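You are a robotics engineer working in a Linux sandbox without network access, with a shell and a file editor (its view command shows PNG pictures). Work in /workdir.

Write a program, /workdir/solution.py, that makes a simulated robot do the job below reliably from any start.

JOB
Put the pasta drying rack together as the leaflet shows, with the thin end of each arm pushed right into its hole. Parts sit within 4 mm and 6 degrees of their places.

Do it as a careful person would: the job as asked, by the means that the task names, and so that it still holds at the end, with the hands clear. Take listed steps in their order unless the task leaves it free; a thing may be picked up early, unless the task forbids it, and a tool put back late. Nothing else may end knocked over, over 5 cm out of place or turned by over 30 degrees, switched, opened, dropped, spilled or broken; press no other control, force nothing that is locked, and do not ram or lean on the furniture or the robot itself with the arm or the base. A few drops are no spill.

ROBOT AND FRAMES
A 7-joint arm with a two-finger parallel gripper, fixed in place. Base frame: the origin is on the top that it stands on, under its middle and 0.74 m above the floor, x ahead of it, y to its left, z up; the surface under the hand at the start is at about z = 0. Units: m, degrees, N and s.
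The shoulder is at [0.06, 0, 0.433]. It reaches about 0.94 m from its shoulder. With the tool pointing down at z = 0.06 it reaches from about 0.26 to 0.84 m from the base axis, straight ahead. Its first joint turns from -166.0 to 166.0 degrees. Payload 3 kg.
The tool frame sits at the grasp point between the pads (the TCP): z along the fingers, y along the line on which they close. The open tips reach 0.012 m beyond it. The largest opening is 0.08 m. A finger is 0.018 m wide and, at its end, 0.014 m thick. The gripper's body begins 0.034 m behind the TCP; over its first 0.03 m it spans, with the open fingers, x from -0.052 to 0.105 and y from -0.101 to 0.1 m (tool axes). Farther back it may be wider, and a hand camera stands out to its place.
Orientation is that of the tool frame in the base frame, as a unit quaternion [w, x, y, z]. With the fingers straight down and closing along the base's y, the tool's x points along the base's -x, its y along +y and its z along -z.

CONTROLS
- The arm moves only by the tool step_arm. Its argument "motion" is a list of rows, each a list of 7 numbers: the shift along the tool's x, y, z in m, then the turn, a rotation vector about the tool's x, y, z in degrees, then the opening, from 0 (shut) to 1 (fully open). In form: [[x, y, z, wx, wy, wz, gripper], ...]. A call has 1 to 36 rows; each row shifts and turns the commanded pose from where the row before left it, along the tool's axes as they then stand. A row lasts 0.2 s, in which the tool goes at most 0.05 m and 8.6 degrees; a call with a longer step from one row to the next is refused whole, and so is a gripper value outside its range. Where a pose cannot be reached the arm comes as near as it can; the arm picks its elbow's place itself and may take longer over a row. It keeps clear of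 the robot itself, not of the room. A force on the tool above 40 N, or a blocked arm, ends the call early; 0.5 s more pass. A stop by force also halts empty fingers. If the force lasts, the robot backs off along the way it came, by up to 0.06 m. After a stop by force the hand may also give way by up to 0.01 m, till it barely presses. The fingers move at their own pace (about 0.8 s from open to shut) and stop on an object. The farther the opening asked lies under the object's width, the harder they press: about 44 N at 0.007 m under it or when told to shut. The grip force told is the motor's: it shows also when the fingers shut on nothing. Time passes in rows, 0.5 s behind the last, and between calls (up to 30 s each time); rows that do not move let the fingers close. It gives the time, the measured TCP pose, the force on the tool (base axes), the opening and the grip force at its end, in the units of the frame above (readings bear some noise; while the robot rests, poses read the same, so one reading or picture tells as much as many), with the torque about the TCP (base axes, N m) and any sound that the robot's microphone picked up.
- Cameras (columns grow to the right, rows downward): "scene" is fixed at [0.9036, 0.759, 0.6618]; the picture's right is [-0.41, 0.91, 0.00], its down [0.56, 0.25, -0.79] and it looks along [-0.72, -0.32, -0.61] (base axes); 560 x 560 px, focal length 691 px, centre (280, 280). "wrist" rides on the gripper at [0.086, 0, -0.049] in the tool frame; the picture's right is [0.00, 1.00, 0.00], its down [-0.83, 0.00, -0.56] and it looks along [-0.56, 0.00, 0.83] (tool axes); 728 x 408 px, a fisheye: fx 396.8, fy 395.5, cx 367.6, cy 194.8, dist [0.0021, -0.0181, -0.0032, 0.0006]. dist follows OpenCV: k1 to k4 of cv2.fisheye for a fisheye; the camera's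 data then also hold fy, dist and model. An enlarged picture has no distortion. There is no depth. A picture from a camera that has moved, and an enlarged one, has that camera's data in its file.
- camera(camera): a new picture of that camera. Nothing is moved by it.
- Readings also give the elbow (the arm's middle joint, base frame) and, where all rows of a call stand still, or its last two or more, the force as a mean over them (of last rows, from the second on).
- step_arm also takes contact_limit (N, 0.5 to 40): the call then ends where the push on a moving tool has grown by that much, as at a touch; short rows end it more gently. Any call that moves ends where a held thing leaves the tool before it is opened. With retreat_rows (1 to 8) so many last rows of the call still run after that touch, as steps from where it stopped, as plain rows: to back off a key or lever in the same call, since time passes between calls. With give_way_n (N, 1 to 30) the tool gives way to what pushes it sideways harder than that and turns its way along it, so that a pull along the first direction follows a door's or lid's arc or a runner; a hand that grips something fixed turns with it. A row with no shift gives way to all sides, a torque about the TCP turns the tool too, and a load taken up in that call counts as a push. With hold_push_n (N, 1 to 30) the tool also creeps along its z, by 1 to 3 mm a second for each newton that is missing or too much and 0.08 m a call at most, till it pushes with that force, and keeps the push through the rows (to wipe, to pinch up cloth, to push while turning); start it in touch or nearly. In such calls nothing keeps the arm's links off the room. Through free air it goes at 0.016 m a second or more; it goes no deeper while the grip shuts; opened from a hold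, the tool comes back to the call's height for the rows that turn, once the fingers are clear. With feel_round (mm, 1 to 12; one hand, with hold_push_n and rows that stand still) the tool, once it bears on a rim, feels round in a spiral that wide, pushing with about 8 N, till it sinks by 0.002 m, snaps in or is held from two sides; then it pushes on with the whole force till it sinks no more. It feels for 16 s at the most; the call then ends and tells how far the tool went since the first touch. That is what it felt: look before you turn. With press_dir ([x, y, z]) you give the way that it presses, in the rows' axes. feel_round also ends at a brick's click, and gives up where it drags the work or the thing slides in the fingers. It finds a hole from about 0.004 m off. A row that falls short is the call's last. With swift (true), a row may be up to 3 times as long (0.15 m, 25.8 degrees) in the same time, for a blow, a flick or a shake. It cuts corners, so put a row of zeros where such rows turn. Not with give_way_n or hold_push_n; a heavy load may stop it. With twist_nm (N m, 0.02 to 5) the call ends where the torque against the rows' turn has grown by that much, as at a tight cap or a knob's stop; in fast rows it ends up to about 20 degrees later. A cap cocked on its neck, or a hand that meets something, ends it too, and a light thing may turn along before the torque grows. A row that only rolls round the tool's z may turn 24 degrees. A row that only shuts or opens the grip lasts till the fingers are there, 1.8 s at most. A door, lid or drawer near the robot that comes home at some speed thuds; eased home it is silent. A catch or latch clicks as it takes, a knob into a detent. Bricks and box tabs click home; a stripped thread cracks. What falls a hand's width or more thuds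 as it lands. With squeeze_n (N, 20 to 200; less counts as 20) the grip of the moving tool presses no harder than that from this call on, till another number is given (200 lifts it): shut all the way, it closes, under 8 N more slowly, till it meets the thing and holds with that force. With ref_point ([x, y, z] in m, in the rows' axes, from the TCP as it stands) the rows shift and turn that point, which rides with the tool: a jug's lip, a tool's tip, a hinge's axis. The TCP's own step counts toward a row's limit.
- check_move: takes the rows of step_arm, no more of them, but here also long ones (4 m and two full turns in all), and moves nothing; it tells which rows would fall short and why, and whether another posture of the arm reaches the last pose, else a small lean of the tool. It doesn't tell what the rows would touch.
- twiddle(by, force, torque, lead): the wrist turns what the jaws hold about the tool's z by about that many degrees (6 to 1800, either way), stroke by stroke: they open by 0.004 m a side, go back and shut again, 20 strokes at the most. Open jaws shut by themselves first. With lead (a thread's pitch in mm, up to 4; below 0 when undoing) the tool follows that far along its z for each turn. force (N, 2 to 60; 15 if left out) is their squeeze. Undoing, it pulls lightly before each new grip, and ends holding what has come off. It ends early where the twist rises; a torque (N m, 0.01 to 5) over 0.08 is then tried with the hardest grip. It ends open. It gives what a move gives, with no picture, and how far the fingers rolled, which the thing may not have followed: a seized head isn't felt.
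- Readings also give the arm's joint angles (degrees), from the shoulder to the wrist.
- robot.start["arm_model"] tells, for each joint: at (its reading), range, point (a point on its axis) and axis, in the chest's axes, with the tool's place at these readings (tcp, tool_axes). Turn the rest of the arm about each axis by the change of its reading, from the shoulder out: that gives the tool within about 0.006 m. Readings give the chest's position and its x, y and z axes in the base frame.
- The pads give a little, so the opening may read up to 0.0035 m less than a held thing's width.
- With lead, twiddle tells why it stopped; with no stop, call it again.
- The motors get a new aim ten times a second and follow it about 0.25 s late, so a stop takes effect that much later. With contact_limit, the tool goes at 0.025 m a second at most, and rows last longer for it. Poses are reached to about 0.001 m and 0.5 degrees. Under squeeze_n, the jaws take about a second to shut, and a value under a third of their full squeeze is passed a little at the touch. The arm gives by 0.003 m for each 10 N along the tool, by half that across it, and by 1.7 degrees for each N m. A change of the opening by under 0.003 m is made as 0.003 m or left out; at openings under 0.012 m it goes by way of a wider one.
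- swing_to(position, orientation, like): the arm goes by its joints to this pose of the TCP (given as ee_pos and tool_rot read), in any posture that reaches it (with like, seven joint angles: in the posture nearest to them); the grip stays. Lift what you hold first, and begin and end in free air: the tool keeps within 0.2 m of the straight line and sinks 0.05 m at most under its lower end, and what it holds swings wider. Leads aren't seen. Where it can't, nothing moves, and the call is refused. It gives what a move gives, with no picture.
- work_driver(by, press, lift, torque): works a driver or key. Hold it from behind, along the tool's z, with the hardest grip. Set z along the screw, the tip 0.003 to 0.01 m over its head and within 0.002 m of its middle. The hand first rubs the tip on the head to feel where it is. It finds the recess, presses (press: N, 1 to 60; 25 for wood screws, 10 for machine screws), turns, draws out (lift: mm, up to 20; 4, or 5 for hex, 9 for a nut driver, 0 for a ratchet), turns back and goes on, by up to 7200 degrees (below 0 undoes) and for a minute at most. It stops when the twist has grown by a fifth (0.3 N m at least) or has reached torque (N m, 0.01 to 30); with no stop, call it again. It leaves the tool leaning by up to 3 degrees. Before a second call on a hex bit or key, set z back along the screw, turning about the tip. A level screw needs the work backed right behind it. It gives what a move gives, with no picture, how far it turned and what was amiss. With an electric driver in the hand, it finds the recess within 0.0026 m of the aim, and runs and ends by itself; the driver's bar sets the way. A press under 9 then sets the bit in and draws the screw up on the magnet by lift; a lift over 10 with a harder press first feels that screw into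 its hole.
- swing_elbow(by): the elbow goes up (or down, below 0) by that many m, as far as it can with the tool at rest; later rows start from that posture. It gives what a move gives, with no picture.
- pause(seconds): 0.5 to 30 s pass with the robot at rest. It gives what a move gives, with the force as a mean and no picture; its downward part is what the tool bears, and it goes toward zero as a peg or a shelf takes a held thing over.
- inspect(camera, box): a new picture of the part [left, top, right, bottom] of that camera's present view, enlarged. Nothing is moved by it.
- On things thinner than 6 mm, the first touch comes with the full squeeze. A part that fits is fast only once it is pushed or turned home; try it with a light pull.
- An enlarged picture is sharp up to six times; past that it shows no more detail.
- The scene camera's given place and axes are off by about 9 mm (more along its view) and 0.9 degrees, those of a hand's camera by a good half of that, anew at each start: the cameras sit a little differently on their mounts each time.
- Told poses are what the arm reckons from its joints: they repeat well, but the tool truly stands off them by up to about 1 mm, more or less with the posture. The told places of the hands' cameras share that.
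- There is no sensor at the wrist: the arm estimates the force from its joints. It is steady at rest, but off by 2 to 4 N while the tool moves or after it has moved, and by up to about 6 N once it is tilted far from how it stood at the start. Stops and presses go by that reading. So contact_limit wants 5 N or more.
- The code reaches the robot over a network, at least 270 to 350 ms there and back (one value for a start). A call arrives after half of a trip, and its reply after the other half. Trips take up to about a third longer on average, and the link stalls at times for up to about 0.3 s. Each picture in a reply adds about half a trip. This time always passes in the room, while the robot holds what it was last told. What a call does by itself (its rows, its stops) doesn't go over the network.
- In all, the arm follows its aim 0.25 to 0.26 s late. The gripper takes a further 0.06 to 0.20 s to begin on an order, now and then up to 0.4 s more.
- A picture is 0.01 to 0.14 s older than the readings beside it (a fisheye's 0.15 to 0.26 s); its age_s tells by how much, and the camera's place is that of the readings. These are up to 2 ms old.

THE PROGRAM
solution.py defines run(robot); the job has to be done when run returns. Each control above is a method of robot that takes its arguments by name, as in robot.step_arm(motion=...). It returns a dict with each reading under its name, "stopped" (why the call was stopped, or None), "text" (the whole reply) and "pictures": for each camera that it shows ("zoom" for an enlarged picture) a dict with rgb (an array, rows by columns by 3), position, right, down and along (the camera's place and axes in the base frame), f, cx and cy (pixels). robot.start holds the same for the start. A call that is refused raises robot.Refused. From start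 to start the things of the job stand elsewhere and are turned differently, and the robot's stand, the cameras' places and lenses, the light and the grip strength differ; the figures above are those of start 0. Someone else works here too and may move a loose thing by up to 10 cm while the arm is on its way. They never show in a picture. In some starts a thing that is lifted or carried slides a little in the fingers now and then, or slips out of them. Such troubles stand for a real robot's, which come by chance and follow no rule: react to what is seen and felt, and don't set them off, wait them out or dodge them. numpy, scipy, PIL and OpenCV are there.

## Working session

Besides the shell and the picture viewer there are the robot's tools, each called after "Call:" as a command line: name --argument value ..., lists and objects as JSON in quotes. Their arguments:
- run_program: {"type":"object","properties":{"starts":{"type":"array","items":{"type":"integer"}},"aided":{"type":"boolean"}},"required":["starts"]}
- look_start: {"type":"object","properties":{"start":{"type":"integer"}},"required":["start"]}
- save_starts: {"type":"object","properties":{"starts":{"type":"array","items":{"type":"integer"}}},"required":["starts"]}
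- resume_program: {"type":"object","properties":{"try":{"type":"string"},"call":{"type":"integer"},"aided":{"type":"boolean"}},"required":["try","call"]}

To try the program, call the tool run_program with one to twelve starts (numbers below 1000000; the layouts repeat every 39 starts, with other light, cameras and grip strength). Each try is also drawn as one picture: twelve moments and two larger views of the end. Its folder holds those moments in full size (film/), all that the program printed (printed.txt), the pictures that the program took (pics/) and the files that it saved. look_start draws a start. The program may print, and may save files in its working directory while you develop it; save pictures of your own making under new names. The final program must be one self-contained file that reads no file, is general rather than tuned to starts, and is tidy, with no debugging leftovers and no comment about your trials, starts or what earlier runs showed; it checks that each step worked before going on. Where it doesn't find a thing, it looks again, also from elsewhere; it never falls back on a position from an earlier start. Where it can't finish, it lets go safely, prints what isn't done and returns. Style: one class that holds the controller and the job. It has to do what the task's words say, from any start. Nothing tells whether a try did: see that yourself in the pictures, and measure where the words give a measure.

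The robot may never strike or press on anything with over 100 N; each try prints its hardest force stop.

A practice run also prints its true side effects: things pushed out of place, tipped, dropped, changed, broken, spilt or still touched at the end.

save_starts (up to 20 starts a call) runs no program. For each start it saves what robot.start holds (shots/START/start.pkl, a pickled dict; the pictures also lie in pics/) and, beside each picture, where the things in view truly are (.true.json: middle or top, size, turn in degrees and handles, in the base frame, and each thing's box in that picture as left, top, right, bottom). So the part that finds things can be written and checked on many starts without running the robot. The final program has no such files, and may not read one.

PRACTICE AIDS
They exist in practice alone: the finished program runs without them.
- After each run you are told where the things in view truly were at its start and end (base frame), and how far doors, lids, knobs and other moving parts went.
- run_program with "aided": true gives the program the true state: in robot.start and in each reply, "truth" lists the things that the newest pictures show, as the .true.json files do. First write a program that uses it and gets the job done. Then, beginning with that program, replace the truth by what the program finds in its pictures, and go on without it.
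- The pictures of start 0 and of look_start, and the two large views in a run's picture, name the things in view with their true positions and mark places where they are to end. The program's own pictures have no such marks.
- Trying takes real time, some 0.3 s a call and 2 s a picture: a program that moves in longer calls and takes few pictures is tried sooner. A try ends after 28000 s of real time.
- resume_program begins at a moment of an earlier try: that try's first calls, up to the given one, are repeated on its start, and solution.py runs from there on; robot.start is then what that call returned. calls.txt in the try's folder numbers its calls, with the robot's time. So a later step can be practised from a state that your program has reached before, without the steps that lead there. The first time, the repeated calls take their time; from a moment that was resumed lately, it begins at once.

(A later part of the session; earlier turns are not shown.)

```bash
cd /workdir && wc -l src/* && cat src/a_head.py src/b_motion.py
```

```text
  252 src/a_head.py
  279 src/b_motion.py
  167 src/c_vision.py
  154 src/d_find.py
  177 src/e_stock.py
  187 src/f_hands.py
  336 src/g_job.py
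 1552 total
"""Puts the pasta drying rack together in the leaflet's order.

The post goes into the foot, the head onto the post, then come the four arms
that run square to the foot's sides and last the four diagonal ones.

Poses are 4 x 4 matrices in the base frame unless they are named otherwise.
Lengths are in m, joint angles in radians and all other angles in degrees.
"""
import contextlib
import functools
import itertools

import cv2
import numpy as np
from scipy.sparse.csgraph import dijkstra
from scipy.spatial.distance import cdist
from scipy.spatial.transform import Rotation

X, Y, Z = np.eye(3)


def unit(v):
    return v / (np.linalg.norm(v, axis=-1, keepdims=True) + 1e-12)


def pose(rotation=np.eye(3), place=(0, 0, 0)):
    result = np.eye(4)
    result[:3, :3], result[:3, 3] = rotation, place
    return result


def shift(*place):
    return pose(place=np.hstack(place))


def turn(axis, degrees):
    return pose(cv2.Rodrigues(np.radians(degrees) * np.asarray(axis, float))[0])


def nudge(six):
    """The pose for a shift and a rotation vector in radians."""
    return pose(cv2.Rodrigues(np.asarray(six[3:], float))[0], six[:3])


def axes(place, x, z):
    """The pose at a place with that z axis, and its x axis as near to x as can be."""
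    z = unit(z)
    y = unit(np.cross(z, x))
    return pose(np.column_stack([np.cross(y, z), y, z]), place)


def apply(frame, points):
    return np.asarray(points) @ frame[:3, :3].T + frame[:3, 3]


def heading(v):
    return np.degrees(np.arctan2(v[1], v[0]))


def gap(a, b):
    """Distance and angle between two poses."""
    angle = Rotation.from_matrix(a[:3, :3].T @ b[:3, :3]).magnitude()
    return np.linalg.norm(a[:3, 3] - b[:3, 3]), np.degrees(angle)


def between(a, b, step, degrees):
    """Evenly spaced poses on the straight way from a to b, without a."""
    distance, angle = gap(a, b)
    count = int(max(1, np.ceil(distance / step - 1e-6), np.ceil(angle / degrees - 1e-6)))
    spin = Rotation.from_matrix(a[:3, :3].T @ b[:3, :3]).as_rotvec()
    return [pose(a[:3, :3] @ cv2.Rodrigues(spin * t)[0], a[:3, 3] + t * (b[:3, 3] - a[:3, 3]))
            for t in np.arange(1, count + 1) / count]


def ramp(value, none, full):
    return np.clip((value - none) / (full - none), 0, 1)


def prism(sides, *levels):
    """Corners of a convex body round z, from (distance of its faces, height) pairs."""
    a = 2 * np.pi * (np.arange(sides) + 0.5) / sides
    ring = np.column_stack([np.cos(a), np.sin(a), 0 * a]) / np.cos(np.pi / sides)
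    return np.vstack([radius * ring + height * Z for radius, height in levels])


def block(half, radius, middle=(0, 0, 0)):
    """Corners of a box with rounded edges."""
    signs = np.array(list(itertools.product((-1, 1), repeat=3)))
    ways = unit(np.array([w for w in itertools.product(range(3), repeat=3) if max(w) == 2], float))
    return (signs[:, None] * (np.array(half) - radius + radius * ways)).reshape(-1, 3) + middle


def rim(x, y, width, weights):
    """Four strips round a rectangle, for a pattern."""
    return [(strip, weights) for strip in ((-x, x, y, y + width), (-x, x, -y - width, -y),
                                           (x, x + width, -y, y), (-x - width, -x, -y, y))]


def balls(radius, first, last=None, count=1):
    """A row of spheres, as x, y, z, radius."""
    return [(*p, radius) for p in np.linspace(first, first if last is None else last, count)]


# The kit. The foot's and the head's frames lie in their undersides, the post's in
# its middle and an arm's in its thin tip; z runs along the post, and toward that tip.
KIT = {'foot': 1, 'post': 1, 'head': 1, 'arm': 8}
BOARD_HALF, BOARD_TOP = (0.33, 0.15), 0.012
TABLE_Y = -0.45, 0.26  # where across the board a part may come to lie
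RAIL_TOP, RAILS_Y = 0.024, (-0.09, 0.0)
FOOT_HALF, FOOT_HEIGHT = 0.088, 0.034
POST_HALF, POST_REACH, TENON_HALF, TENON = 0.013, 0.114, 0.008, 0.024
HEAD_HALF, HEAD_HEIGHT, HOLE_HEIGHT, HOLE_SLOPE = 0.029, 0.047, 0.0368, 2.0
ARM_RADIUS, ARM_LENGTH, PIN_RADIUS, PIN = 0.005, 0.1695, 0.004, 0.0172

# Each part as convex pieces, for finding its outline in a picture.
SHAPES = {
    'board': [block((*BOARD_HALF, BOARD_TOP / 2), 0.002, Z * BOARD_TOP / 2)],
    'foot': [block((FOOT_HALF, FOOT_HALF, FOOT_HEIGHT / 2), 0.003, Z * FOOT_HEIGHT / 2)],
    'post': [block((POST_HALF, POST_HALF, POST_REACH - TENON), 0.002),
             prism(4, (TENON_HALF - 0.0015, -POST_REACH), (TENON_HALF, 0.0015 - POST_REACH),
                   (TENON_HALF, POST_REACH - 0.0015), (TENON_HALF - 0.0015, POST_REACH))],
    'head': [prism(8, (HEAD_HALF - 0.0015, 0), (HEAD_HALF, 0.0015),
                   (HEAD_HALF, HEAD_HEIGHT - 0.0015), (HEAD_HALF - 0.0015, HEAD_HEIGHT))],
    'arm': [prism(24, (ARM_RADIUS - 0.001, -ARM_LENGTH), (ARM_RADIUS, 0.001 - ARM_LENGTH),
                  (ARM_RADIUS, -PIN)),
            prism(24, (PIN_RADIUS, -PIN), (PIN_RADIUS, -0.0012), (PIN_RADIUS - 0.0012, 0))],
}

# Flat faces within that outline whose rims show from near by.
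FACES = {'head': [prism(8, (HEAD_HALF - 0.0015, HEAD_HEIGHT))]}

# Each part as boxes (frame, half sizes, padding) where it is in the way, and as spheres when held.
BOXES = {
    'foot': [(shift(Z * FOOT_HEIGHT / 2), (FOOT_HALF, FOOT_HALF, FOOT_HEIGHT / 2), 0)],
    'post': [(np.eye(4), (POST_HALF, POST_HALF, POST_REACH), 0)],
    'head': [(shift(Z * HEAD_HEIGHT / 2) @ turn(Z, 45 * k), (HEAD_HALF, 0.012, HEAD_HEIGHT / 2), 0)
             for k in range(4)],
    'arm': [(shift(-Z * ARM_LENGTH / 2), (0, 0, ARM_LENGTH / 2 - 0.003), ARM_RADIUS)],
}
LOADS = {
    'post': balls(0.018, -0.1 * Z, 0.1 * Z, 11),
    'head': balls(0.034, 0.021 * Z, 0.026 * Z, 2),
    'arm': balls(0.006, -0.165 * Z, -0.005 * Z, 21),
}
# What stands behind the board, in its frame. The cloth's boxes hold till it has been seen.
LEAFLET_BOX = shift(-0.27, 0.168, 0) @ turn(X, 56) @ shift(0, 0.16, -0.1), (0.3, 0.16, 0.1), 0
WALL_BOX = shift(0, 0.9, 0), (3, 0.5, 3), 0
CLOTH_BOXES = [(shift(0.15, 0.3, 0), (0.16, 0.1, 0.03), 0.02), (shift(0.15, 0.3, 0), (0.11, 0.04, 0.08), 0.035)]

# What each thing looks like from above: rectangles (x from, x to, y from, y to), each with
# what speaks for and against it there, as weights of table, board, pale and dark wood.
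PALE, DARK = np.eye(4)[2:]
PATTERNS = {
    'board': [((-0.33, 0.33, -0.15, 0.15), (-1, 1, 0, 0)), ((-0.29, 0.29, -0.13, 0.04), (PALE + DARK) / 2)]
    + rim(0.335, 0.155, 0.035, (0.1, -0.1, 0, 0)),
    'foot': [((-0.085, 0.085, -0.085, 0.085), DARK)] + rim(0.092, 0.092, 0.012, -DARK / 4),
    'post': [((-0.11, 0.11, -0.011, 0.011), PALE)] + rim(0.118, 0.018, 0.012, -PALE / 3),
    'head': [((-0.022, 0.022, -0.022, 0.022), DARK)] + rim(0.035, 0.035, 0.01, -DARK / 4),
    'arm': [((-0.082, 0.082, -0.003, 0.003), PALE)] + rim(0.087, 0.007, 0.005, -PALE / 4),
}
# The height at which each pattern is sought, the size of the cells and the angles to try.
SEARCHES = {'board': (0.012, 0.008, range(0, 360, 3)), 'foot': (0.046, 0.004, range(0, 90, 2)),
            'post': (0.03, 0.003, range(0, 180, 3)), 'head': (0.045, 0.003, range(0, 90, 30)),
            'arm': (0.025, 0.002, range(0, 180, 2))}
# How far a part that was seen lying may be off, along and about its own axes.
SPREADS = {'board': (0.01, 0.01, 0.0002, 0.02, 0.02, 2), 'foot': (0.01, 0.01, 0.0002, 0.02, 0.02, 3),
           'head': (0.006, 0.006, 0.0003, 0.1, 0.1, 6), 'post': (0.00005, 0.005, 0.005, 3, 0.02, 0.02),
           'arm': (0.00005, 0.005, 0.005, 3, 0.02, 0), 'aslant': (0.004, 0.005, 0.005, 3, 2, 0),
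           'in hole': (0.001, 0.001, 0.001, 2, 2, 0)}

# The robot as spheres: the links by the joint that carries them, measured from the
# shoulder with the arm straight up, and the hand in the tool frame.
UPRIGHT = np.radians([0, 0, 0, 0, 0, 180, 0])
LINKS = {
    2: balls(0.065, (0, 0, 0.12), (0, 0, 0.22), 3) + balls(0.06, (0.08, 0.055, 0.316)),
    3: balls(0.06, (0.08, -0.055, 0.316), (0.08, 0, 0.316), 2)
    + balls(0.06, (0.05, -0.03, 0.37), (0, 0, 0.43), 2),
    4: balls(0.058, (0, 0, 0.47), (0, 0.03, 0.53), 3) + balls(0.036, (0, 0.075, 0.56), (0, 0.092, 0.65), 4)
    + balls(0.053, (0, 0.08, 0.7), (0, 0.03, 0.7), 3),
    5: balls(0.053, (0, -0.005, 0.7), (0.088, 0, 0.7), 4) + balls(0.048, (0.088, 0, 0.738), (0.088, 0, 0.67), 3),
}
HAND = (balls(0.046, (0, 0, -0.155), (0, 0, -0.135), 2)
        + balls(0.028, (-0.018, -0.066, -0.133), (0.018, -0.066, -0.133), 2)
        + balls(0.014, (0, 0.06, -0.125), (0, 0.1, -0.12), 3)
        + balls(0.027, (0, -0.078, -0.092), (0, 0.078, -0.092), 6)
        + balls(0.025, (0, -0.08, -0.068), (0, 0.08, -0.068), 7)
        + balls(0.013, (-0.007, -0.089, -0.049), (-0.007, 0.089, -0.049), 12)
        + balls(0.013, (0.007, -0.089, -0.049), (0.007, 0.089, -0.049), 12)
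        + balls(0.021, (-0.04, 0, -0.061), (-0.04, 0, -0.076), 2)
        + balls(0.013, (0.04, 0, -0.092), (0.075, 0, -0.078), 3) + balls(0.022, (0.097, 0, -0.067)))
FINGER = ([(x, y, z, 0.0045) for x in (-0.005, 0.005) for y in (0.004, 0.01) for z in (0.0075, 0, -0.007)]
          + [(x, y, 0.011, 0.001) for x in (-0.008, 0.008) for y in (0.001, 0.013)]
          + balls(0.0105, (0, 0.012, -0.017), (0, 0.016, -0.029), 2))
FINGER_BOXES = [(0.007, 0.002, (0.0095, 0.007, 0.01)), (0.014, -0.022, (0.0105, 0.013, 0.016))]
# The first six joints of postures with the hand down and ahead, from which others are sought.
STANCES = [(0, 20, 0, 115, 0, 50), (30, 30, -30, 115, 20, 40), (-30, 30, 30, 115, -20, 40),
           (60, 40, -55, 115, 50, 30), (-60, 40, 55, 115, -50, 30), (45, 25, -10, 160, 60, 0), (-45, 25, 10, 160, -60, 0)]
FULL_OPENING = 0.08
SIGHT = 30  # from the tool's z to the middle of the view that the fingers leave free
MOUNT_SPREAD = (0.006, 0.006, 0.009, 0.6, 0.6, 0.6)

# For each part the opening with which it is approached and its width between the pads.
OPENINGS = {'post': 0.044, 'head': FULL_OPENING, 'arm': 0.022}
WIDTHS = {'post': 2 * POST_HALF, 'head': 2 * HEAD_HALF, 'arm': 2 * ARM_RADIUS}
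ROLLS = (0, 10, -10, 25, -25, 45, -45)  # of the hand about an arm that it puts in
ENTRY_SLOPE = 4.0  # a little steeper than the hole, which tips up as the post gives
SAG = 500  # degrees that a free arm hangs for each m that it stands out
SEATED = 0.0015  # the widest gap between the head and the shoulder of an arm that is right in
HEAD_SEEN = 0.8  # how well the head's outline has to lie on edges
# Where a tenon is tried, one after another, round the place where its socket seems to be.
POKES = 0.0025 * np.array([(0, 0), (1, 0), (-1, 0), (0, 1), (0, -1), (2, 0), (-2, 0), (1, 1), (-1, -1), (1, -1), (-1, 1)])
WARMTH_WEIGHT = 800
RELAY_COST = 20
# Where the camera looks, one after another, for the parts: x and y on the board, the
# distance, and the way that the hand faces with the leeway in that.
OUTLOOKS = [(0, -0.01, 0.46, 90, 0), (-0.17, -0.04, 0.33, 0, 0), (0.17, -0.04, 0.33, 0, 0),
            (0, -0.2, 0.4, 90, 180), (-0.3, -0.2, 0.35, 90, 180), (0.3, -0.2, 0.35, 90, 180),
            (0.35, 0.05, 0.35, 90, 180), (-0.35, 0.05, 0.35, 90, 180), (0, 0.08, 0.4, 90, 180)]


def middle_of(kind, place):
    return apply(place, BOXES[kind][0][0][:3, 3])


class RackBuilder:
    """Drives the robot through the job."""

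    def __init__(self, robot):
        self.robot = robot
        self.random = np.random.default_rng(0)
        self.held = None
        self.read(robot.start)
        self.aim = self.tool.copy()
        self.opening = FULL_OPENING
        self.model_arm(robot.start)
        self.lens = robot.start['pictures']['wrist']
        self.wrist = np.linalg.inv(self.tool) @ self.camera_pose(self.lens)
        self.mount = np.eye(4)
        self.board = None
        self.parts = {}
        self.loose_arms = []
        self.filled = set()
        self.fixed = set()
        self.bare = None
        self.not_seen = []
        self.failed_grips = []
        self.cloth = CLOTH_BOXES
        self.standing_out = {}
        self.source = self.way_out = None
        self.misfits = 0
        self.next_hole = None
        self.stale = True

    # ---- The arm's kinematics ----

    def model_arm(self, start):
        model, chest = start['arm_model'], np.array(start['chest position'])
        self.reference, self.limits = np.radians(model['at']), np.radians(model['range'])
        self.pivots, self.hinges = np.array(model['point']) + chest, unit(np.array(model['axis']))
        self.twists = np.zeros((7, 4, 4))
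        for twist, pivot, hinge in zip(self.twists, self.pivots, self.hinges):
            twist[:3, :3], twist[:3, 3] = np.cross(np.eye(3), hinge), np.cross(pivot, hinge)
        self.flange = axes(np.array(model['tcp']) + chest, *np.array(model['tool_axes'])[[0, 2]])
        upright = self.links(UPRIGHT[None])[0]
        self.link_balls = {
            joint: np.c_[apply(np.linalg.inv(upright[joint]), np.array(row)[:, :3] + self.pivots[1]),
                         np.array(row)[:, 3]]
            for joint, row in LINKS.items()}

    def links(self, postures):
        """How each link is moved from the reference posture."""
        angle = (postures - self.reference)[..., None, None]
        moves = np.eye(4) + np.sin(angle) * self.twists + (1 - np.cos(angle)) * (self.twists @ self.twists)
        for joint in range(1, 7):
            moves[:, joint] = moves[:, joint - 1] @ moves[:, joint]
        return moves

    def forward(self, postures):
        """The tool's poses and Jacobians."""
        moves = self.links(postures)
        tools = moves[:, 6] @ self.flange
        hinges = (moves[..., :3, :3] @ self.hinges[..., None])[..., 0]
        pivots = (moves[..., :3, :3] @ self.pivots[..., None])[..., 0] + moves[..., :3, 3]
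        columns = np.concatenate([np.cross(hinges, tools[:, None, :3, 3] - pivots), hinges], 2)
        return tools, columns.transpose(0, 2, 1)

    def solve(self, targets, postures, rounds, spare):
        """Moves postures to the targets by the least joint motion, as the robot does."""
        low, high = self.limits[:, 0] + spare, self.limits[:, 1] - spare
        for _ in range(rounds):
            tools, jacobian = self.forward(postures)
            spin = Rotation.from_matrix(targets[:, :3, :3] @ tools[:, :3, :3].transpose(0, 2, 1))
            error = np.c_[targets[:, :3, 3] - tools[:, :3, 3], spin.as_rotvec()]
            normal = jacobian @ jacobian.transpose(0, 2, 1) + 1e-4 * np.eye(6)
            step = (jacobian.transpose(0, 2, 1) @ np.linalg.solve(normal, error[..., None]))[..., 0]
            step /= np.maximum(1, np.abs(step).max(1, keepdims=True) / 0.4)
            postures = np.clip(postures + step, low, high)
        return postures, np.linalg.norm(error * [1, 1, 1, 0.1, 0.1, 0.1], axis=1) < 5e-4

    # ---- What is in the way ----

    @staticmethod
    def boxes(things, margin=0):
        """The boxes, as (frame, half sizes, padding), of things given as (kind, pose)."""
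        return [(place @ frame, half, padding + margin)
                for kind, place in things for frame, half, padding in BOXES[kind]]

    def things(self):
        """The parts whose places are known, as (kind, pose)."""
        arms = self.loose_arms + [self.seat(hole) for hole in self.filled]
        return list(self.parts.items()) + [('arm', arm) for arm in arms]

    def home(self, kind):
        """Where the post or the head belongs."""
        height = POST_REACH - TENON if kind == 'post' else 2 * (POST_REACH - TENON)
        return self.parts['foot'] @ shift(Z * (FOOT_HEIGHT + height))

    def seat(self, hole, slope=HOLE_SLOPE, out=0):
        """Where the arm of that hole belongs. The even holes lie square to the foot's sides."""
        mouth = self.parts['head'] @ turn(Z, 45 * hole) @ shift(HEAD_HALF, 0, HOLE_HEIGHT)
        return mouth @ turn(Y, -90 - slope) @ shift((PIN - out) * Z)

    def rails(self):
        """The boxes of the notched strips on which the arms are laid out."""
        return [(self.board @ shift(side * 0.2125, y, 0.0195), (0.086, 0.006, 0.0075), 0)
                for side in (-1, 1) for y in RAILS_Y]

    def obstacles(self):
        boxes = [(shift(0, 0, -0.5), (3, 3, 0.5), -0.001),
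                 (shift(-0.03, 0.04, 0.05), (0.185, 0.2, 0.05), 0),
                 (shift(-0.165, 0.15, 0.7), (0, 0, 0.7), 0.06)]
        if self.board is not None:
            near = [(np.eye(4), (*BOARD_HALF, BOARD_TOP), -0.001), LEAFLET_BOX, WALL_BOX, *self.cloth]
            boxes += [(self.board @ frame, half, padding) for frame, half, padding in near] + self.rails()
        return boxes + self.boxes(self.things())

    def clearance(self, postures, opening=None, loaded=True, boxes=None):
        """The least room round the robot and its load; the upper links count as a little thicker."""
        finger = np.array(FINGER) + [0, (self.opening if opening is None else opening) / 2, 0, 0]
        hand = np.vstack([np.array(HAND) + [0, 0, 0, 0.003], finger, finger * [1, -1, 1, 1]])
        if self.held and loaded:
            load = np.array(LOADS[self.held[0]])
            hand = np.vstack([hand, np.c_[apply(self.held[1], load[:, :3]), load[:, 3]]])
        rows = {joint: row + [0, 0, 0, 0.01] for joint, row in self.link_balls.items()}
        rows[6] = np.c_[apply(self.flange, hand[:, :3]), hand[:, 3]]
        moves = self.links(postures)
        centres = np.concatenate([moves[:, joint, :3, :3] @ row[:, :3].T + moves[:, joint, :3, 3:]
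                                  for joint, row in rows.items()], 2).astype(np.float32)
        radii = np.concatenate([row[:, 3] for row in rows.values()]).astype(np.float32)
        if boxes is not None:
            return self.room(centres, radii, boxes)
        far_end = len(rows[2]) + len(rows[3])
        trunk = centres[:, :, far_end:] - self.pivots[1][:, None]
        trunk[:, 2] = np.maximum(trunk[:, 2] - 0.1, 0)
        return np.minimum((np.linalg.norm(trunk, axis=1) - 0.13 - radii[far_end:]).min(1),
                          self.room(centres, radii, self.obstacles()))

    @staticmethod
    def room(centres, radii, boxes):
        """For each of several sets of spheres (centres as columns), the least distance to the boxes."""
        room = np.full(len(centres), np.inf)
        for frame, half, padding in boxes:
            back = np.linalg.inv(frame).astype(np.float32)
            out = np.abs(back[:3, :3] @ centres + back[:3, 3:]) - np.float32(half)[:, None]
            distance = np.sqrt((np.maximum(out, 0) ** 2).sum(1)) + np.minimum(out.max(1), 0)
            room = np.minimum(room, (distance - radii).min(1) - padding)
        return room

    # ---- Planning ----

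    def seeds(self, tool):
        """Postures to start from, with the elbow and the wrist to either side."""
        bearing = heading(tool[:3, 3] - 0.2 * tool[:3, 2])
        roll = (bearing + 180 - heading(np.cross(tool[:3, 1], -Z)) + 225) % 360 - 225
        guesses = [(bearing + first, *middle, last) for first, *middle in STANCES
                   for last in (roll, roll + 360 * (1 if roll < -45 else -1)) if -290 < last < 200]
        return np.clip(np.radians(guesses), *self.limits.T)

    def choose(self, strokes, costs, opening=None, least=0.001, loaded=1, more_seeds=()):
        """Ranks ways to run one of several strokes (equally long lists of tool poses).

        Returns (stroke's number, posture at its first pose, cost), best first. The load
        is minded on the first `loaded` poses only.
        """
        if not len(strokes):
            return []
        strokes = np.array(strokes)
        seeds = [[*self.seeds(stroke[0]), *more_seeds] for stroke in strokes]
        which = np.repeat(np.arange(len(strokes)), [len(s) for s in seeds])
        postures, good = self.solve(strokes[which, 0], np.vstack(seeds), 25, 0.12)
        which, first = which[good], postures[good]
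        postures, room, ease = first, np.full(len(first), np.inf), np.full(len(first), np.inf)
        for k in range(strokes.shape[1]):
            if not len(which):
                return []
            postures, good = self.solve(strokes[which, k], postures, 6, 0.07)
            here = self.clearance(postures, opening, k < loaded)
            room = np.minimum(room, here)
            stiffness = np.linalg.svd(self.forward(postures)[1], compute_uv=False)[:, -1]
            spare = np.minimum(postures - self.limits[:, 0], self.limits[:, 1] - postures).min(1)
            ease = np.minimum(ease, np.minimum(stiffness / 0.12, spare / 0.35))
            good &= (here > (max(least, 0.008) if k == 0 else least)) & (ease > 0.2) & (postures[:, 5] < 2.3)
            which, first, postures, room, ease = (a[good] for a in (which, first, postures, room, ease))
        cost = (np.asarray(costs)[which] + 2 * (1 - np.minimum(room / 0.012, 1)) ** 2
                + 3 * (1 - np.minimum(ease, 1)) ** 2 + 0.08 * np.linalg.norm(first - self.joints, axis=1)
                + 0.15 * first[:, 2] ** 2 + 0.05 * first[:, 4] ** 2)
        return [(which[k], first[k], cost[k]) for k in np.argsort(cost)]

    def detours(self, start, goal, count):
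        """Random postures, mostly with the tool above the straight joint motion between two others."""
        share, size, scatter = self.random.uniform([-0.5, 0, 0], [1.5, 1, 1], (count, 3)).T[..., None]
        postures = start + np.clip(share, 0, 1) * (goal - start)
        targets = self.forward(postures)[0]
        targets[:, :3, 3] += size ** 0.7 * self.random.uniform([-0.15, -0.15, 0.1], [0.15, 0.15, 0.4], (count, 3))
        postures = self.solve(targets, postures, 6, 0.1)[0] + scatter ** 2 * self.random.normal(0, 0.3, (count, 7))
        return np.clip(postures, self.limits[:, 0] + 0.1, self.limits[:, 1] - 0.1)

    def route(self, goal):
        """Postures through which straight joint motions lead to the goal, or None."""
        ends = np.array([self.joints, goal])
        end_room = self.clearance(ends)
        end_places = self.forward(ends)[0][:, :3, 3]

        def is_free(a, b, wanted):
            postures = np.linspace(a, b, 2 + int(np.abs(a - b) @ [36, 36, 30, 24, 12, 12, 8]))
            away = np.linalg.norm(self.forward(postures)[0][:, None, :3, 3] - end_places, axis=2)
            needed = np.minimum(wanted, (np.minimum(end_room, wanted) - 0.003 + 0.08 * away).min(1))
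            return (self.clearance(postures[::6]) > needed[::6]).all() and (self.clearance(postures) > needed).all()

        for wanted, count in ((0.03, 100), (0.03, 200), (0.015, 300), (0.006, 400)):
            if is_free(*ends, wanted):
                return [goal]
            nodes = self.detours(*ends, count)
            nodes = np.vstack([ends, nodes[(self.clearance(nodes) > wanted) & (nodes[:, 5] < 2.2)]])
            lengths = np.linalg.norm((nodes[:, None] - nodes) * [1, 1, 0.8, 0.8, 0.4, 0.4, 0.3], axis=2) + 0.25
            lengths = lengths ** 1.3
            checked = set()
            while len(checked) < 2 * count:
                before = dijkstra(lengths, indices=1, return_predecessors=True)[1]
                if before[0] < 0:
                    break
                path = [0]
                while path[-1] != 1:
                    path.append(before[path[-1]])
                for a, b in zip(path, path[1:]):
                    if (a, b) not in checked:
                        checked.add((a, b))
                        if not is_free(nodes[a], nodes[b], wanted):
                            lengths[a, b] = lengths[b, a] = np.inf
                            suspects = [node for node in (a, b) if node > 1]
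                            lengths[suspects] *= 1.3
                            lengths[:, suspects] *= 1.3
                            break
                else:
                    return list(nodes[path[1:]])
        return None

    # ---- Moving ----

    def read(self, reply):
        w, x, y, z = reply['tool_rot']
        self.tool = pose(Rotation.from_quat([x, y, z, w]).as_matrix(), reply['ee_pos'])
        self.joints = np.radians(reply['joint angles'])
        self.width = reply['grip_width']
        if self.held and self.width < WIDTHS[self.held[0]] - 0.006:
            kind, self.held, self.aim = self.held[0], None, self.tool.copy()
            raise RuntimeError(f'The {kind} slipped out of the fingers.')
        return reply

    def run_rows(self, poses, **options):
        """Commands the tool through the poses. Returns whether it got to the last one."""
        rows, before = [], self.aim
        for target in poses:
            step = np.linalg.inv(before) @ target
            spin = Rotation.from_matrix(step[:3, :3]).as_rotvec(degrees=True)
            rows.append([*step[:3, 3].tolist(), *spin.tolist(), self.opening / FULL_OPENING])
            before = target
        for k in range(0, len(rows), 36):
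            reply = self.read(self.robot.step_arm(motion=rows[k:k + 36], **options))
            if reply['stopped']:
                break
        distance, angle = gap(self.tool, before)
        arrived = not reply['stopped'] and distance < 0.008 and angle < 3
        self.aim = before if arrived else self.tool.copy()
        return arrived

    def glide(self, target, step=0.02, **options):
        return self.run_rows(between(self.aim, target, step, 4) + [target], **options)

    def touch(self, target):
        """Goes to a pose, slowly for the last bit, and stops where it meets something."""
        way = between(self.aim, target, 0.001, 1)
        return self.run_rows(way[3:-7:4] + way[-7:] + [target], contact_limit=8)

    def set_opening(self, opening, **options):
        self.opening = opening
        self.run_rows([self.aim] * 2, **options)

    def swing(self, posture):
        """Goes to a posture by the joints, in pieces that keep the tool near a straight line and turn it little."""
        places = self.forward(np.linspace(self.joints, posture, 9))[0][:, :3, 3]
        bow = np.linalg.norm(places - np.linspace(places[0], places[-1], 9), axis=1).max()
        dip = places[[0, -1], 2].min() - places[:, 2].min()
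        if bow > 0.08 or dip > 0.025 or np.abs(posture - self.joints).max() > 2.4:
            return self.swing((self.joints + posture) / 2) and self.swing(posture)
        target = self.forward(posture[None])[0][0]
        x, y, z, w = Rotation.from_matrix(target[:3, :3]).as_quat().tolist()
        try:
            reply = self.read(self.robot.swing_to(position=target[:3, 3].tolist(), orientation=[w, x, y, z],
                                                  like=np.degrees(posture).tolist()))
        except self.robot.Refused:
            return False
        arrived = not reply['stopped'] and gap(self.tool, target)[0] < 0.008
        self.aim = target if arrived else self.tool.copy()
        if reply['stopped']:
            raise RuntimeError('The arm was stopped on its way.')
        return arrived

    def go(self, strokes, costs, travel=None, **options):
        """Takes the tool to the start of the best stroke, with the fingers set to `travel` if given.

        Returns that stroke's number, or None.
        """
        ranked = self.choose(strokes, costs, more_seeds=[self.joints], **options)
        if ranked and travel not in (None, self.opening):
            self.set_opening(travel)
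        for number, posture, _ in ranked[:2] + ranked[2::max(1, len(ranked) // 4)]:
            path = self.route(posture)
            if path is not None and all(self.swing(step) for step in path):
                return number
        return None
```

```bash
cd /workdir && cat src/c_vision.py
```

```text
    # ---- Pictures ----

    @staticmethod
    def camera_pose(picture):
        return pose(np.column_stack([picture[key] for key in ('right', 'down', 'along')]), picture['position'])

    def keep(self, picture, mounted=True):
        """Adds the camera's pose, the hand's state and a smoothed copy to a picture.

        The wrist camera's pose is derived from the tool's, so that what is seen agrees with what is commanded.
        """
        frame = self.tool @ self.wrist if mounted else self.camera_pose(picture)
        smooth = cv2.GaussianBlur(picture['rgb'].astype(np.float32), (0, 0), 0.8)
        return dict(picture, frame=frame, smooth=smooth, width=self.width, load=self.held, mounted=mounted)

    def picture(self):
        return self.keep(self.robot.camera(camera='wrist')['pictures']['wrist'])

    def zoom(self, points, border=0.008):
        """An enlarged wrist picture of the part of the view that shows these points."""
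        seen = apply(np.linalg.inv(self.tool @ self.wrist @ self.mount), points)
        pixels = self.project(self.lens, seen)
        size = np.array(self.lens['rgb'].shape[1::-1])
        reach = np.ptp(np.clip(pixels, 0, size), axis=0).max() / 2 + border * self.lens['f'] / seen[:, 2].mean()
        reach = np.clip(reach, 40, size[1] / 2)
        middle = np.clip((pixels.min(0) + pixels.max(0)) / 2, reach, size - reach)
        box = np.r_[middle - reach, middle + reach].round().astype(int).tolist()
        return self.keep(self.robot.inspect(camera='wrist', box=box)['pictures']['zoom'])

    def eye(self, picture):
        """Where the camera truly stood."""
        return picture['frame'] @ self.mount if picture['mounted'] else picture['frame']

    def hand_in(self, picture):
        return picture['frame'] @ np.linalg.inv(self.wrist)

    @staticmethod
    def project(picture, points):
        """Pixels of points given in the camera's frame."""
        flat = points[..., :2] / np.maximum(points[..., 2:], 1e-4)
        if 'dist' in picture:
            radius = np.linalg.norm(flat, axis=-1, keepdims=True) + 1e-9
            angle = np.arctan(radius)
            flat = flat * angle * np.polyval([*picture['dist'][::-1], 1], angle ** 2) / radius
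        return flat * [picture['f'], picture.get('fy', picture['f'])] + [picture['cx'] - 0.5, picture['cy'] - 0.5]

    def in_sight(self, picture, points, boxes=()):
        """Which points lie in the picture with neither the hand nor one of the boxes before them."""
        eye = self.eye(picture)
        seen = apply(np.linalg.inv(eye), points)
        pixels = self.project(picture, seen)
        clear = (seen[:, 2] > 0.015) & ((pixels > 3) & (pixels < np.array(picture['rgb'].shape[1::-1]) - 4)).all(1)
        boxes = list(boxes)
        if picture['mounted']:
            for side, (y, z, half) in itertools.product((-1, 1), FINGER_BOXES):
                frame = self.hand_in(picture) @ shift(0, side * (picture['width'] / 2 + y), z)
                boxes.append((frame, half, 0.0015))
            if picture['load']:
                kind, grip = picture['load']
                boxes += self.boxes([(kind, self.hand_in(picture) @ grip)], 0.001)
        for frame, half, padding in boxes:
            back = np.linalg.inv(frame)
            origin = apply(back, eye[:3, 3])
            rays = apply(back, points) - origin + 1e-12
            hits = (np.array([-1, 1])[:, None, None] * (np.array(half) + padding) - origin) / rays
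            enter, leave = hits.min(0).max(1), hits.max(0).min(1)
            clear &= (enter > leave) | (enter > 1) | (leave < 0)
        return clear

    # ---- Measuring parts by their outlines ----

    def outline(self, picture, kind, place, fine=True):
        """Points along a part's outline in its own frame, their normals in the picture, and which are on its rim."""
        view = np.linalg.inv(self.eye(picture)) @ place
        near = fine and np.linalg.norm(view[:3, 3]) < picture['f'] / 4000
        pieces = [apply(view, corners) for corners in SHAPES[kind] + FACES.get(kind, []) * int(near)]
        solids = set(range(len(SHAPES[kind])))
        flats = [np.float32(piece[:, :2] / np.maximum(piece[:, 2:], 0.002)) for piece in pieces]
        hulls = [cv2.convexHull(flat, returnPoints=False).ravel() for flat in flats]
        points, normals, rims = [], [], []
        for k, (piece, hull) in enumerate(zip(pieces, hulls)):
            first, along = piece[hull], piece[np.roll(hull, -1)] - piece[hull]
            lengths = np.linalg.norm(self.project(picture, first + along) - self.project(picture, first), axis=1)
            ends = np.r_[0, np.cumsum(np.minimum(lengths, 3000) + 1e-6)]
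            side, share = np.divmod(np.interp(np.arange(2, ends[-1], 5), ends, np.arange(len(ends))), 1)
            side = side.astype(int)
            on = first[side] + share[:, None] * along[side]
            tangent = unit(self.project(picture, on + 1e-4 * unit(along[side])) - self.project(picture, on))
            outer = np.ones(len(on), bool)
            for other in solids - {k} if k in solids else ():
                ring = flats[other][hulls[other]]
                out = unit((np.roll(ring, -1, 0) - ring)[:, ::-1] * [1, -1])
                outer &= (((on[:, :2] / on[:, 2:])[:, None] - ring) * out).sum(2).max(1) > 2 / picture['f']
            points.append(on[outer])
            normals.append(tangent[outer, ::-1] * [1, -1])
            rims += [k in solids] * outer.sum()
        return apply(np.linalg.inv(view), np.vstack(points)), np.vstack(normals), np.array(rims, bool)

    @staticmethod
    def edges(picture, pixels, normals, reach, on_table):
        """How far along each normal the best edge lies, in pixels, and whether there is one.

        On the pale table an arm's shadow stands out more than the arm, so there the hue counts most.
        """
        steps = np.arange(-reach - 1.5, reach + 1.6, 0.5)
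        profile = 0
        for aside in (-1.5, 0, 1.5):
            spots = np.float32(pixels[:, None] + steps[:, None] * normals[:, None]
                               + aside * normals[:, None, ::-1] * [1, -1])
            profile += cv2.remap(picture['smooth'], spots[..., 0], spots[..., 1], cv2.INTER_CUBIC,
                                 borderMode=cv2.BORDER_REPLICATE) / 3
        warmth = profile[..., 0] - profile[..., 2]
        warmth *= WARMTH_WEIGHT / (profile[..., 0] + profile[..., 2] + 30) if on_table else 1.4
        profile = np.dstack([profile, warmth])
        strength, steps = np.linalg.norm(profile[:, 2:] - profile[:, :-2], axis=2), steps[1:-1]
        left, here, right = strength[:, :-2], strength[:, 1:-1], strength[:, 2:]
        score = here * ((here >= left) & (here > right)) * np.exp(-0.5 * (steps[1:-1] / reach) ** 2)
        best = np.arange(len(pixels)), score.argmax(1)
        bend = np.minimum(left[best] - 2 * here[best] + right[best], -1e-6)
        return steps[1:-1][best[1]] + 0.25 * (left[best] - right[best]) / bend, score[best] > 4

    def fit(self, things, pictures, reach, boxes=(), calibrate=False):
        """Lays the outlines of things on the edges in the pictures.

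        Each thing is (kind, guessed pose, spread), the spread being how far the guess may be
        off along and about its own axes (m, degrees). With calibrate, the wrist camera's seat
        is fitted too. Returns for each thing its pose, its support (the share of its outline
        that lies on edges) and how many points of that outline are in sight.
        """
        spreads = np.array([spread for _, _, spread in things] + [MOUNT_SPREAD], float)
        spreads[:, 3:] = np.radians(spreads[:, 3:])
        spreads = spreads.ravel() * np.repeat([1] * len(things) + [calibrate], 6)
        moves, mount, fine = np.zeros((len(things) + 1, 6)), self.mount, reach < 0.001
        for reach in [*np.geomspace(reach, 0.0006, 2 + int(np.log2(reach / 0.0004))), 0.0004, 0.0004]:
            rows, misses, support = [], [], np.zeros((len(things), 2))
            for (k, (kind, guess, _)), picture in itertools.product(enumerate(things), pictures):
                place = guess @ nudge(moves[k])
                points, normals, on_rim = self.outline(picture, kind, place, fine)
                shown = self.in_sight(picture, apply(place, points), boxes)
                if shown.sum() < 5:
                    continue
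                view = np.linalg.inv(self.eye(picture)) @ place
                points, normals, seen = points[shown], normals[shown], apply(view, points[shown])
                pixels = self.project(picture, seen)
                window = max(2.0, reach * picture['f'] / np.median(np.linalg.norm(seen, axis=1)))
                miss, found = self.edges(picture, pixels, normals, window, kind == 'arm' and guess[2, 3] < BOARD_TOP)
                support[k] += np.exp(-(2 * miss[found] / window) ** 2).sum(), on_rim[shown].sum()
                slope = np.column_stack([((self.project(picture, seen + 1e-6 * way) - pixels) * normals).sum(1) / 1e-6
                                         for way in np.eye(3)])
                own = slope @ view[:3, :3]
                row = np.zeros((len(miss), len(moves), 6))
                row[:, k] = np.c_[own, np.cross(points, own)]
                row[:, -1] = -np.c_[slope, np.cross(seen, slope)] * picture['mounted']
                rows.append(row[found].reshape(-1, len(spreads)) * spreads / (window / 4))
                misses.append(miss[found] / (window / 4))
            if not rows:
                break
            rows, misses = np.vstack(rows), np.concatenate(misses)
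            so_far, step = moves.ravel() / np.maximum(spreads, 1e-12), np.zeros(len(spreads))
            for softness in (4, 2, 1, 1, 1, 1):
                weighted = rows.T * 0.15 / (1 + ((rows @ step - misses) / softness) ** 2)
                step = np.linalg.solve(weighted @ rows + np.eye(len(step)), weighted @ misses - so_far)
            moves += (step * spreads).reshape(-1, 6)
            self.mount = mount @ nudge(moves[-1])
        return [(guess @ nudge(move), hits / max(count, 30), max(count, 30))
                for (_, guess, _), move, (hits, count) in zip(things, moves, support)]
```

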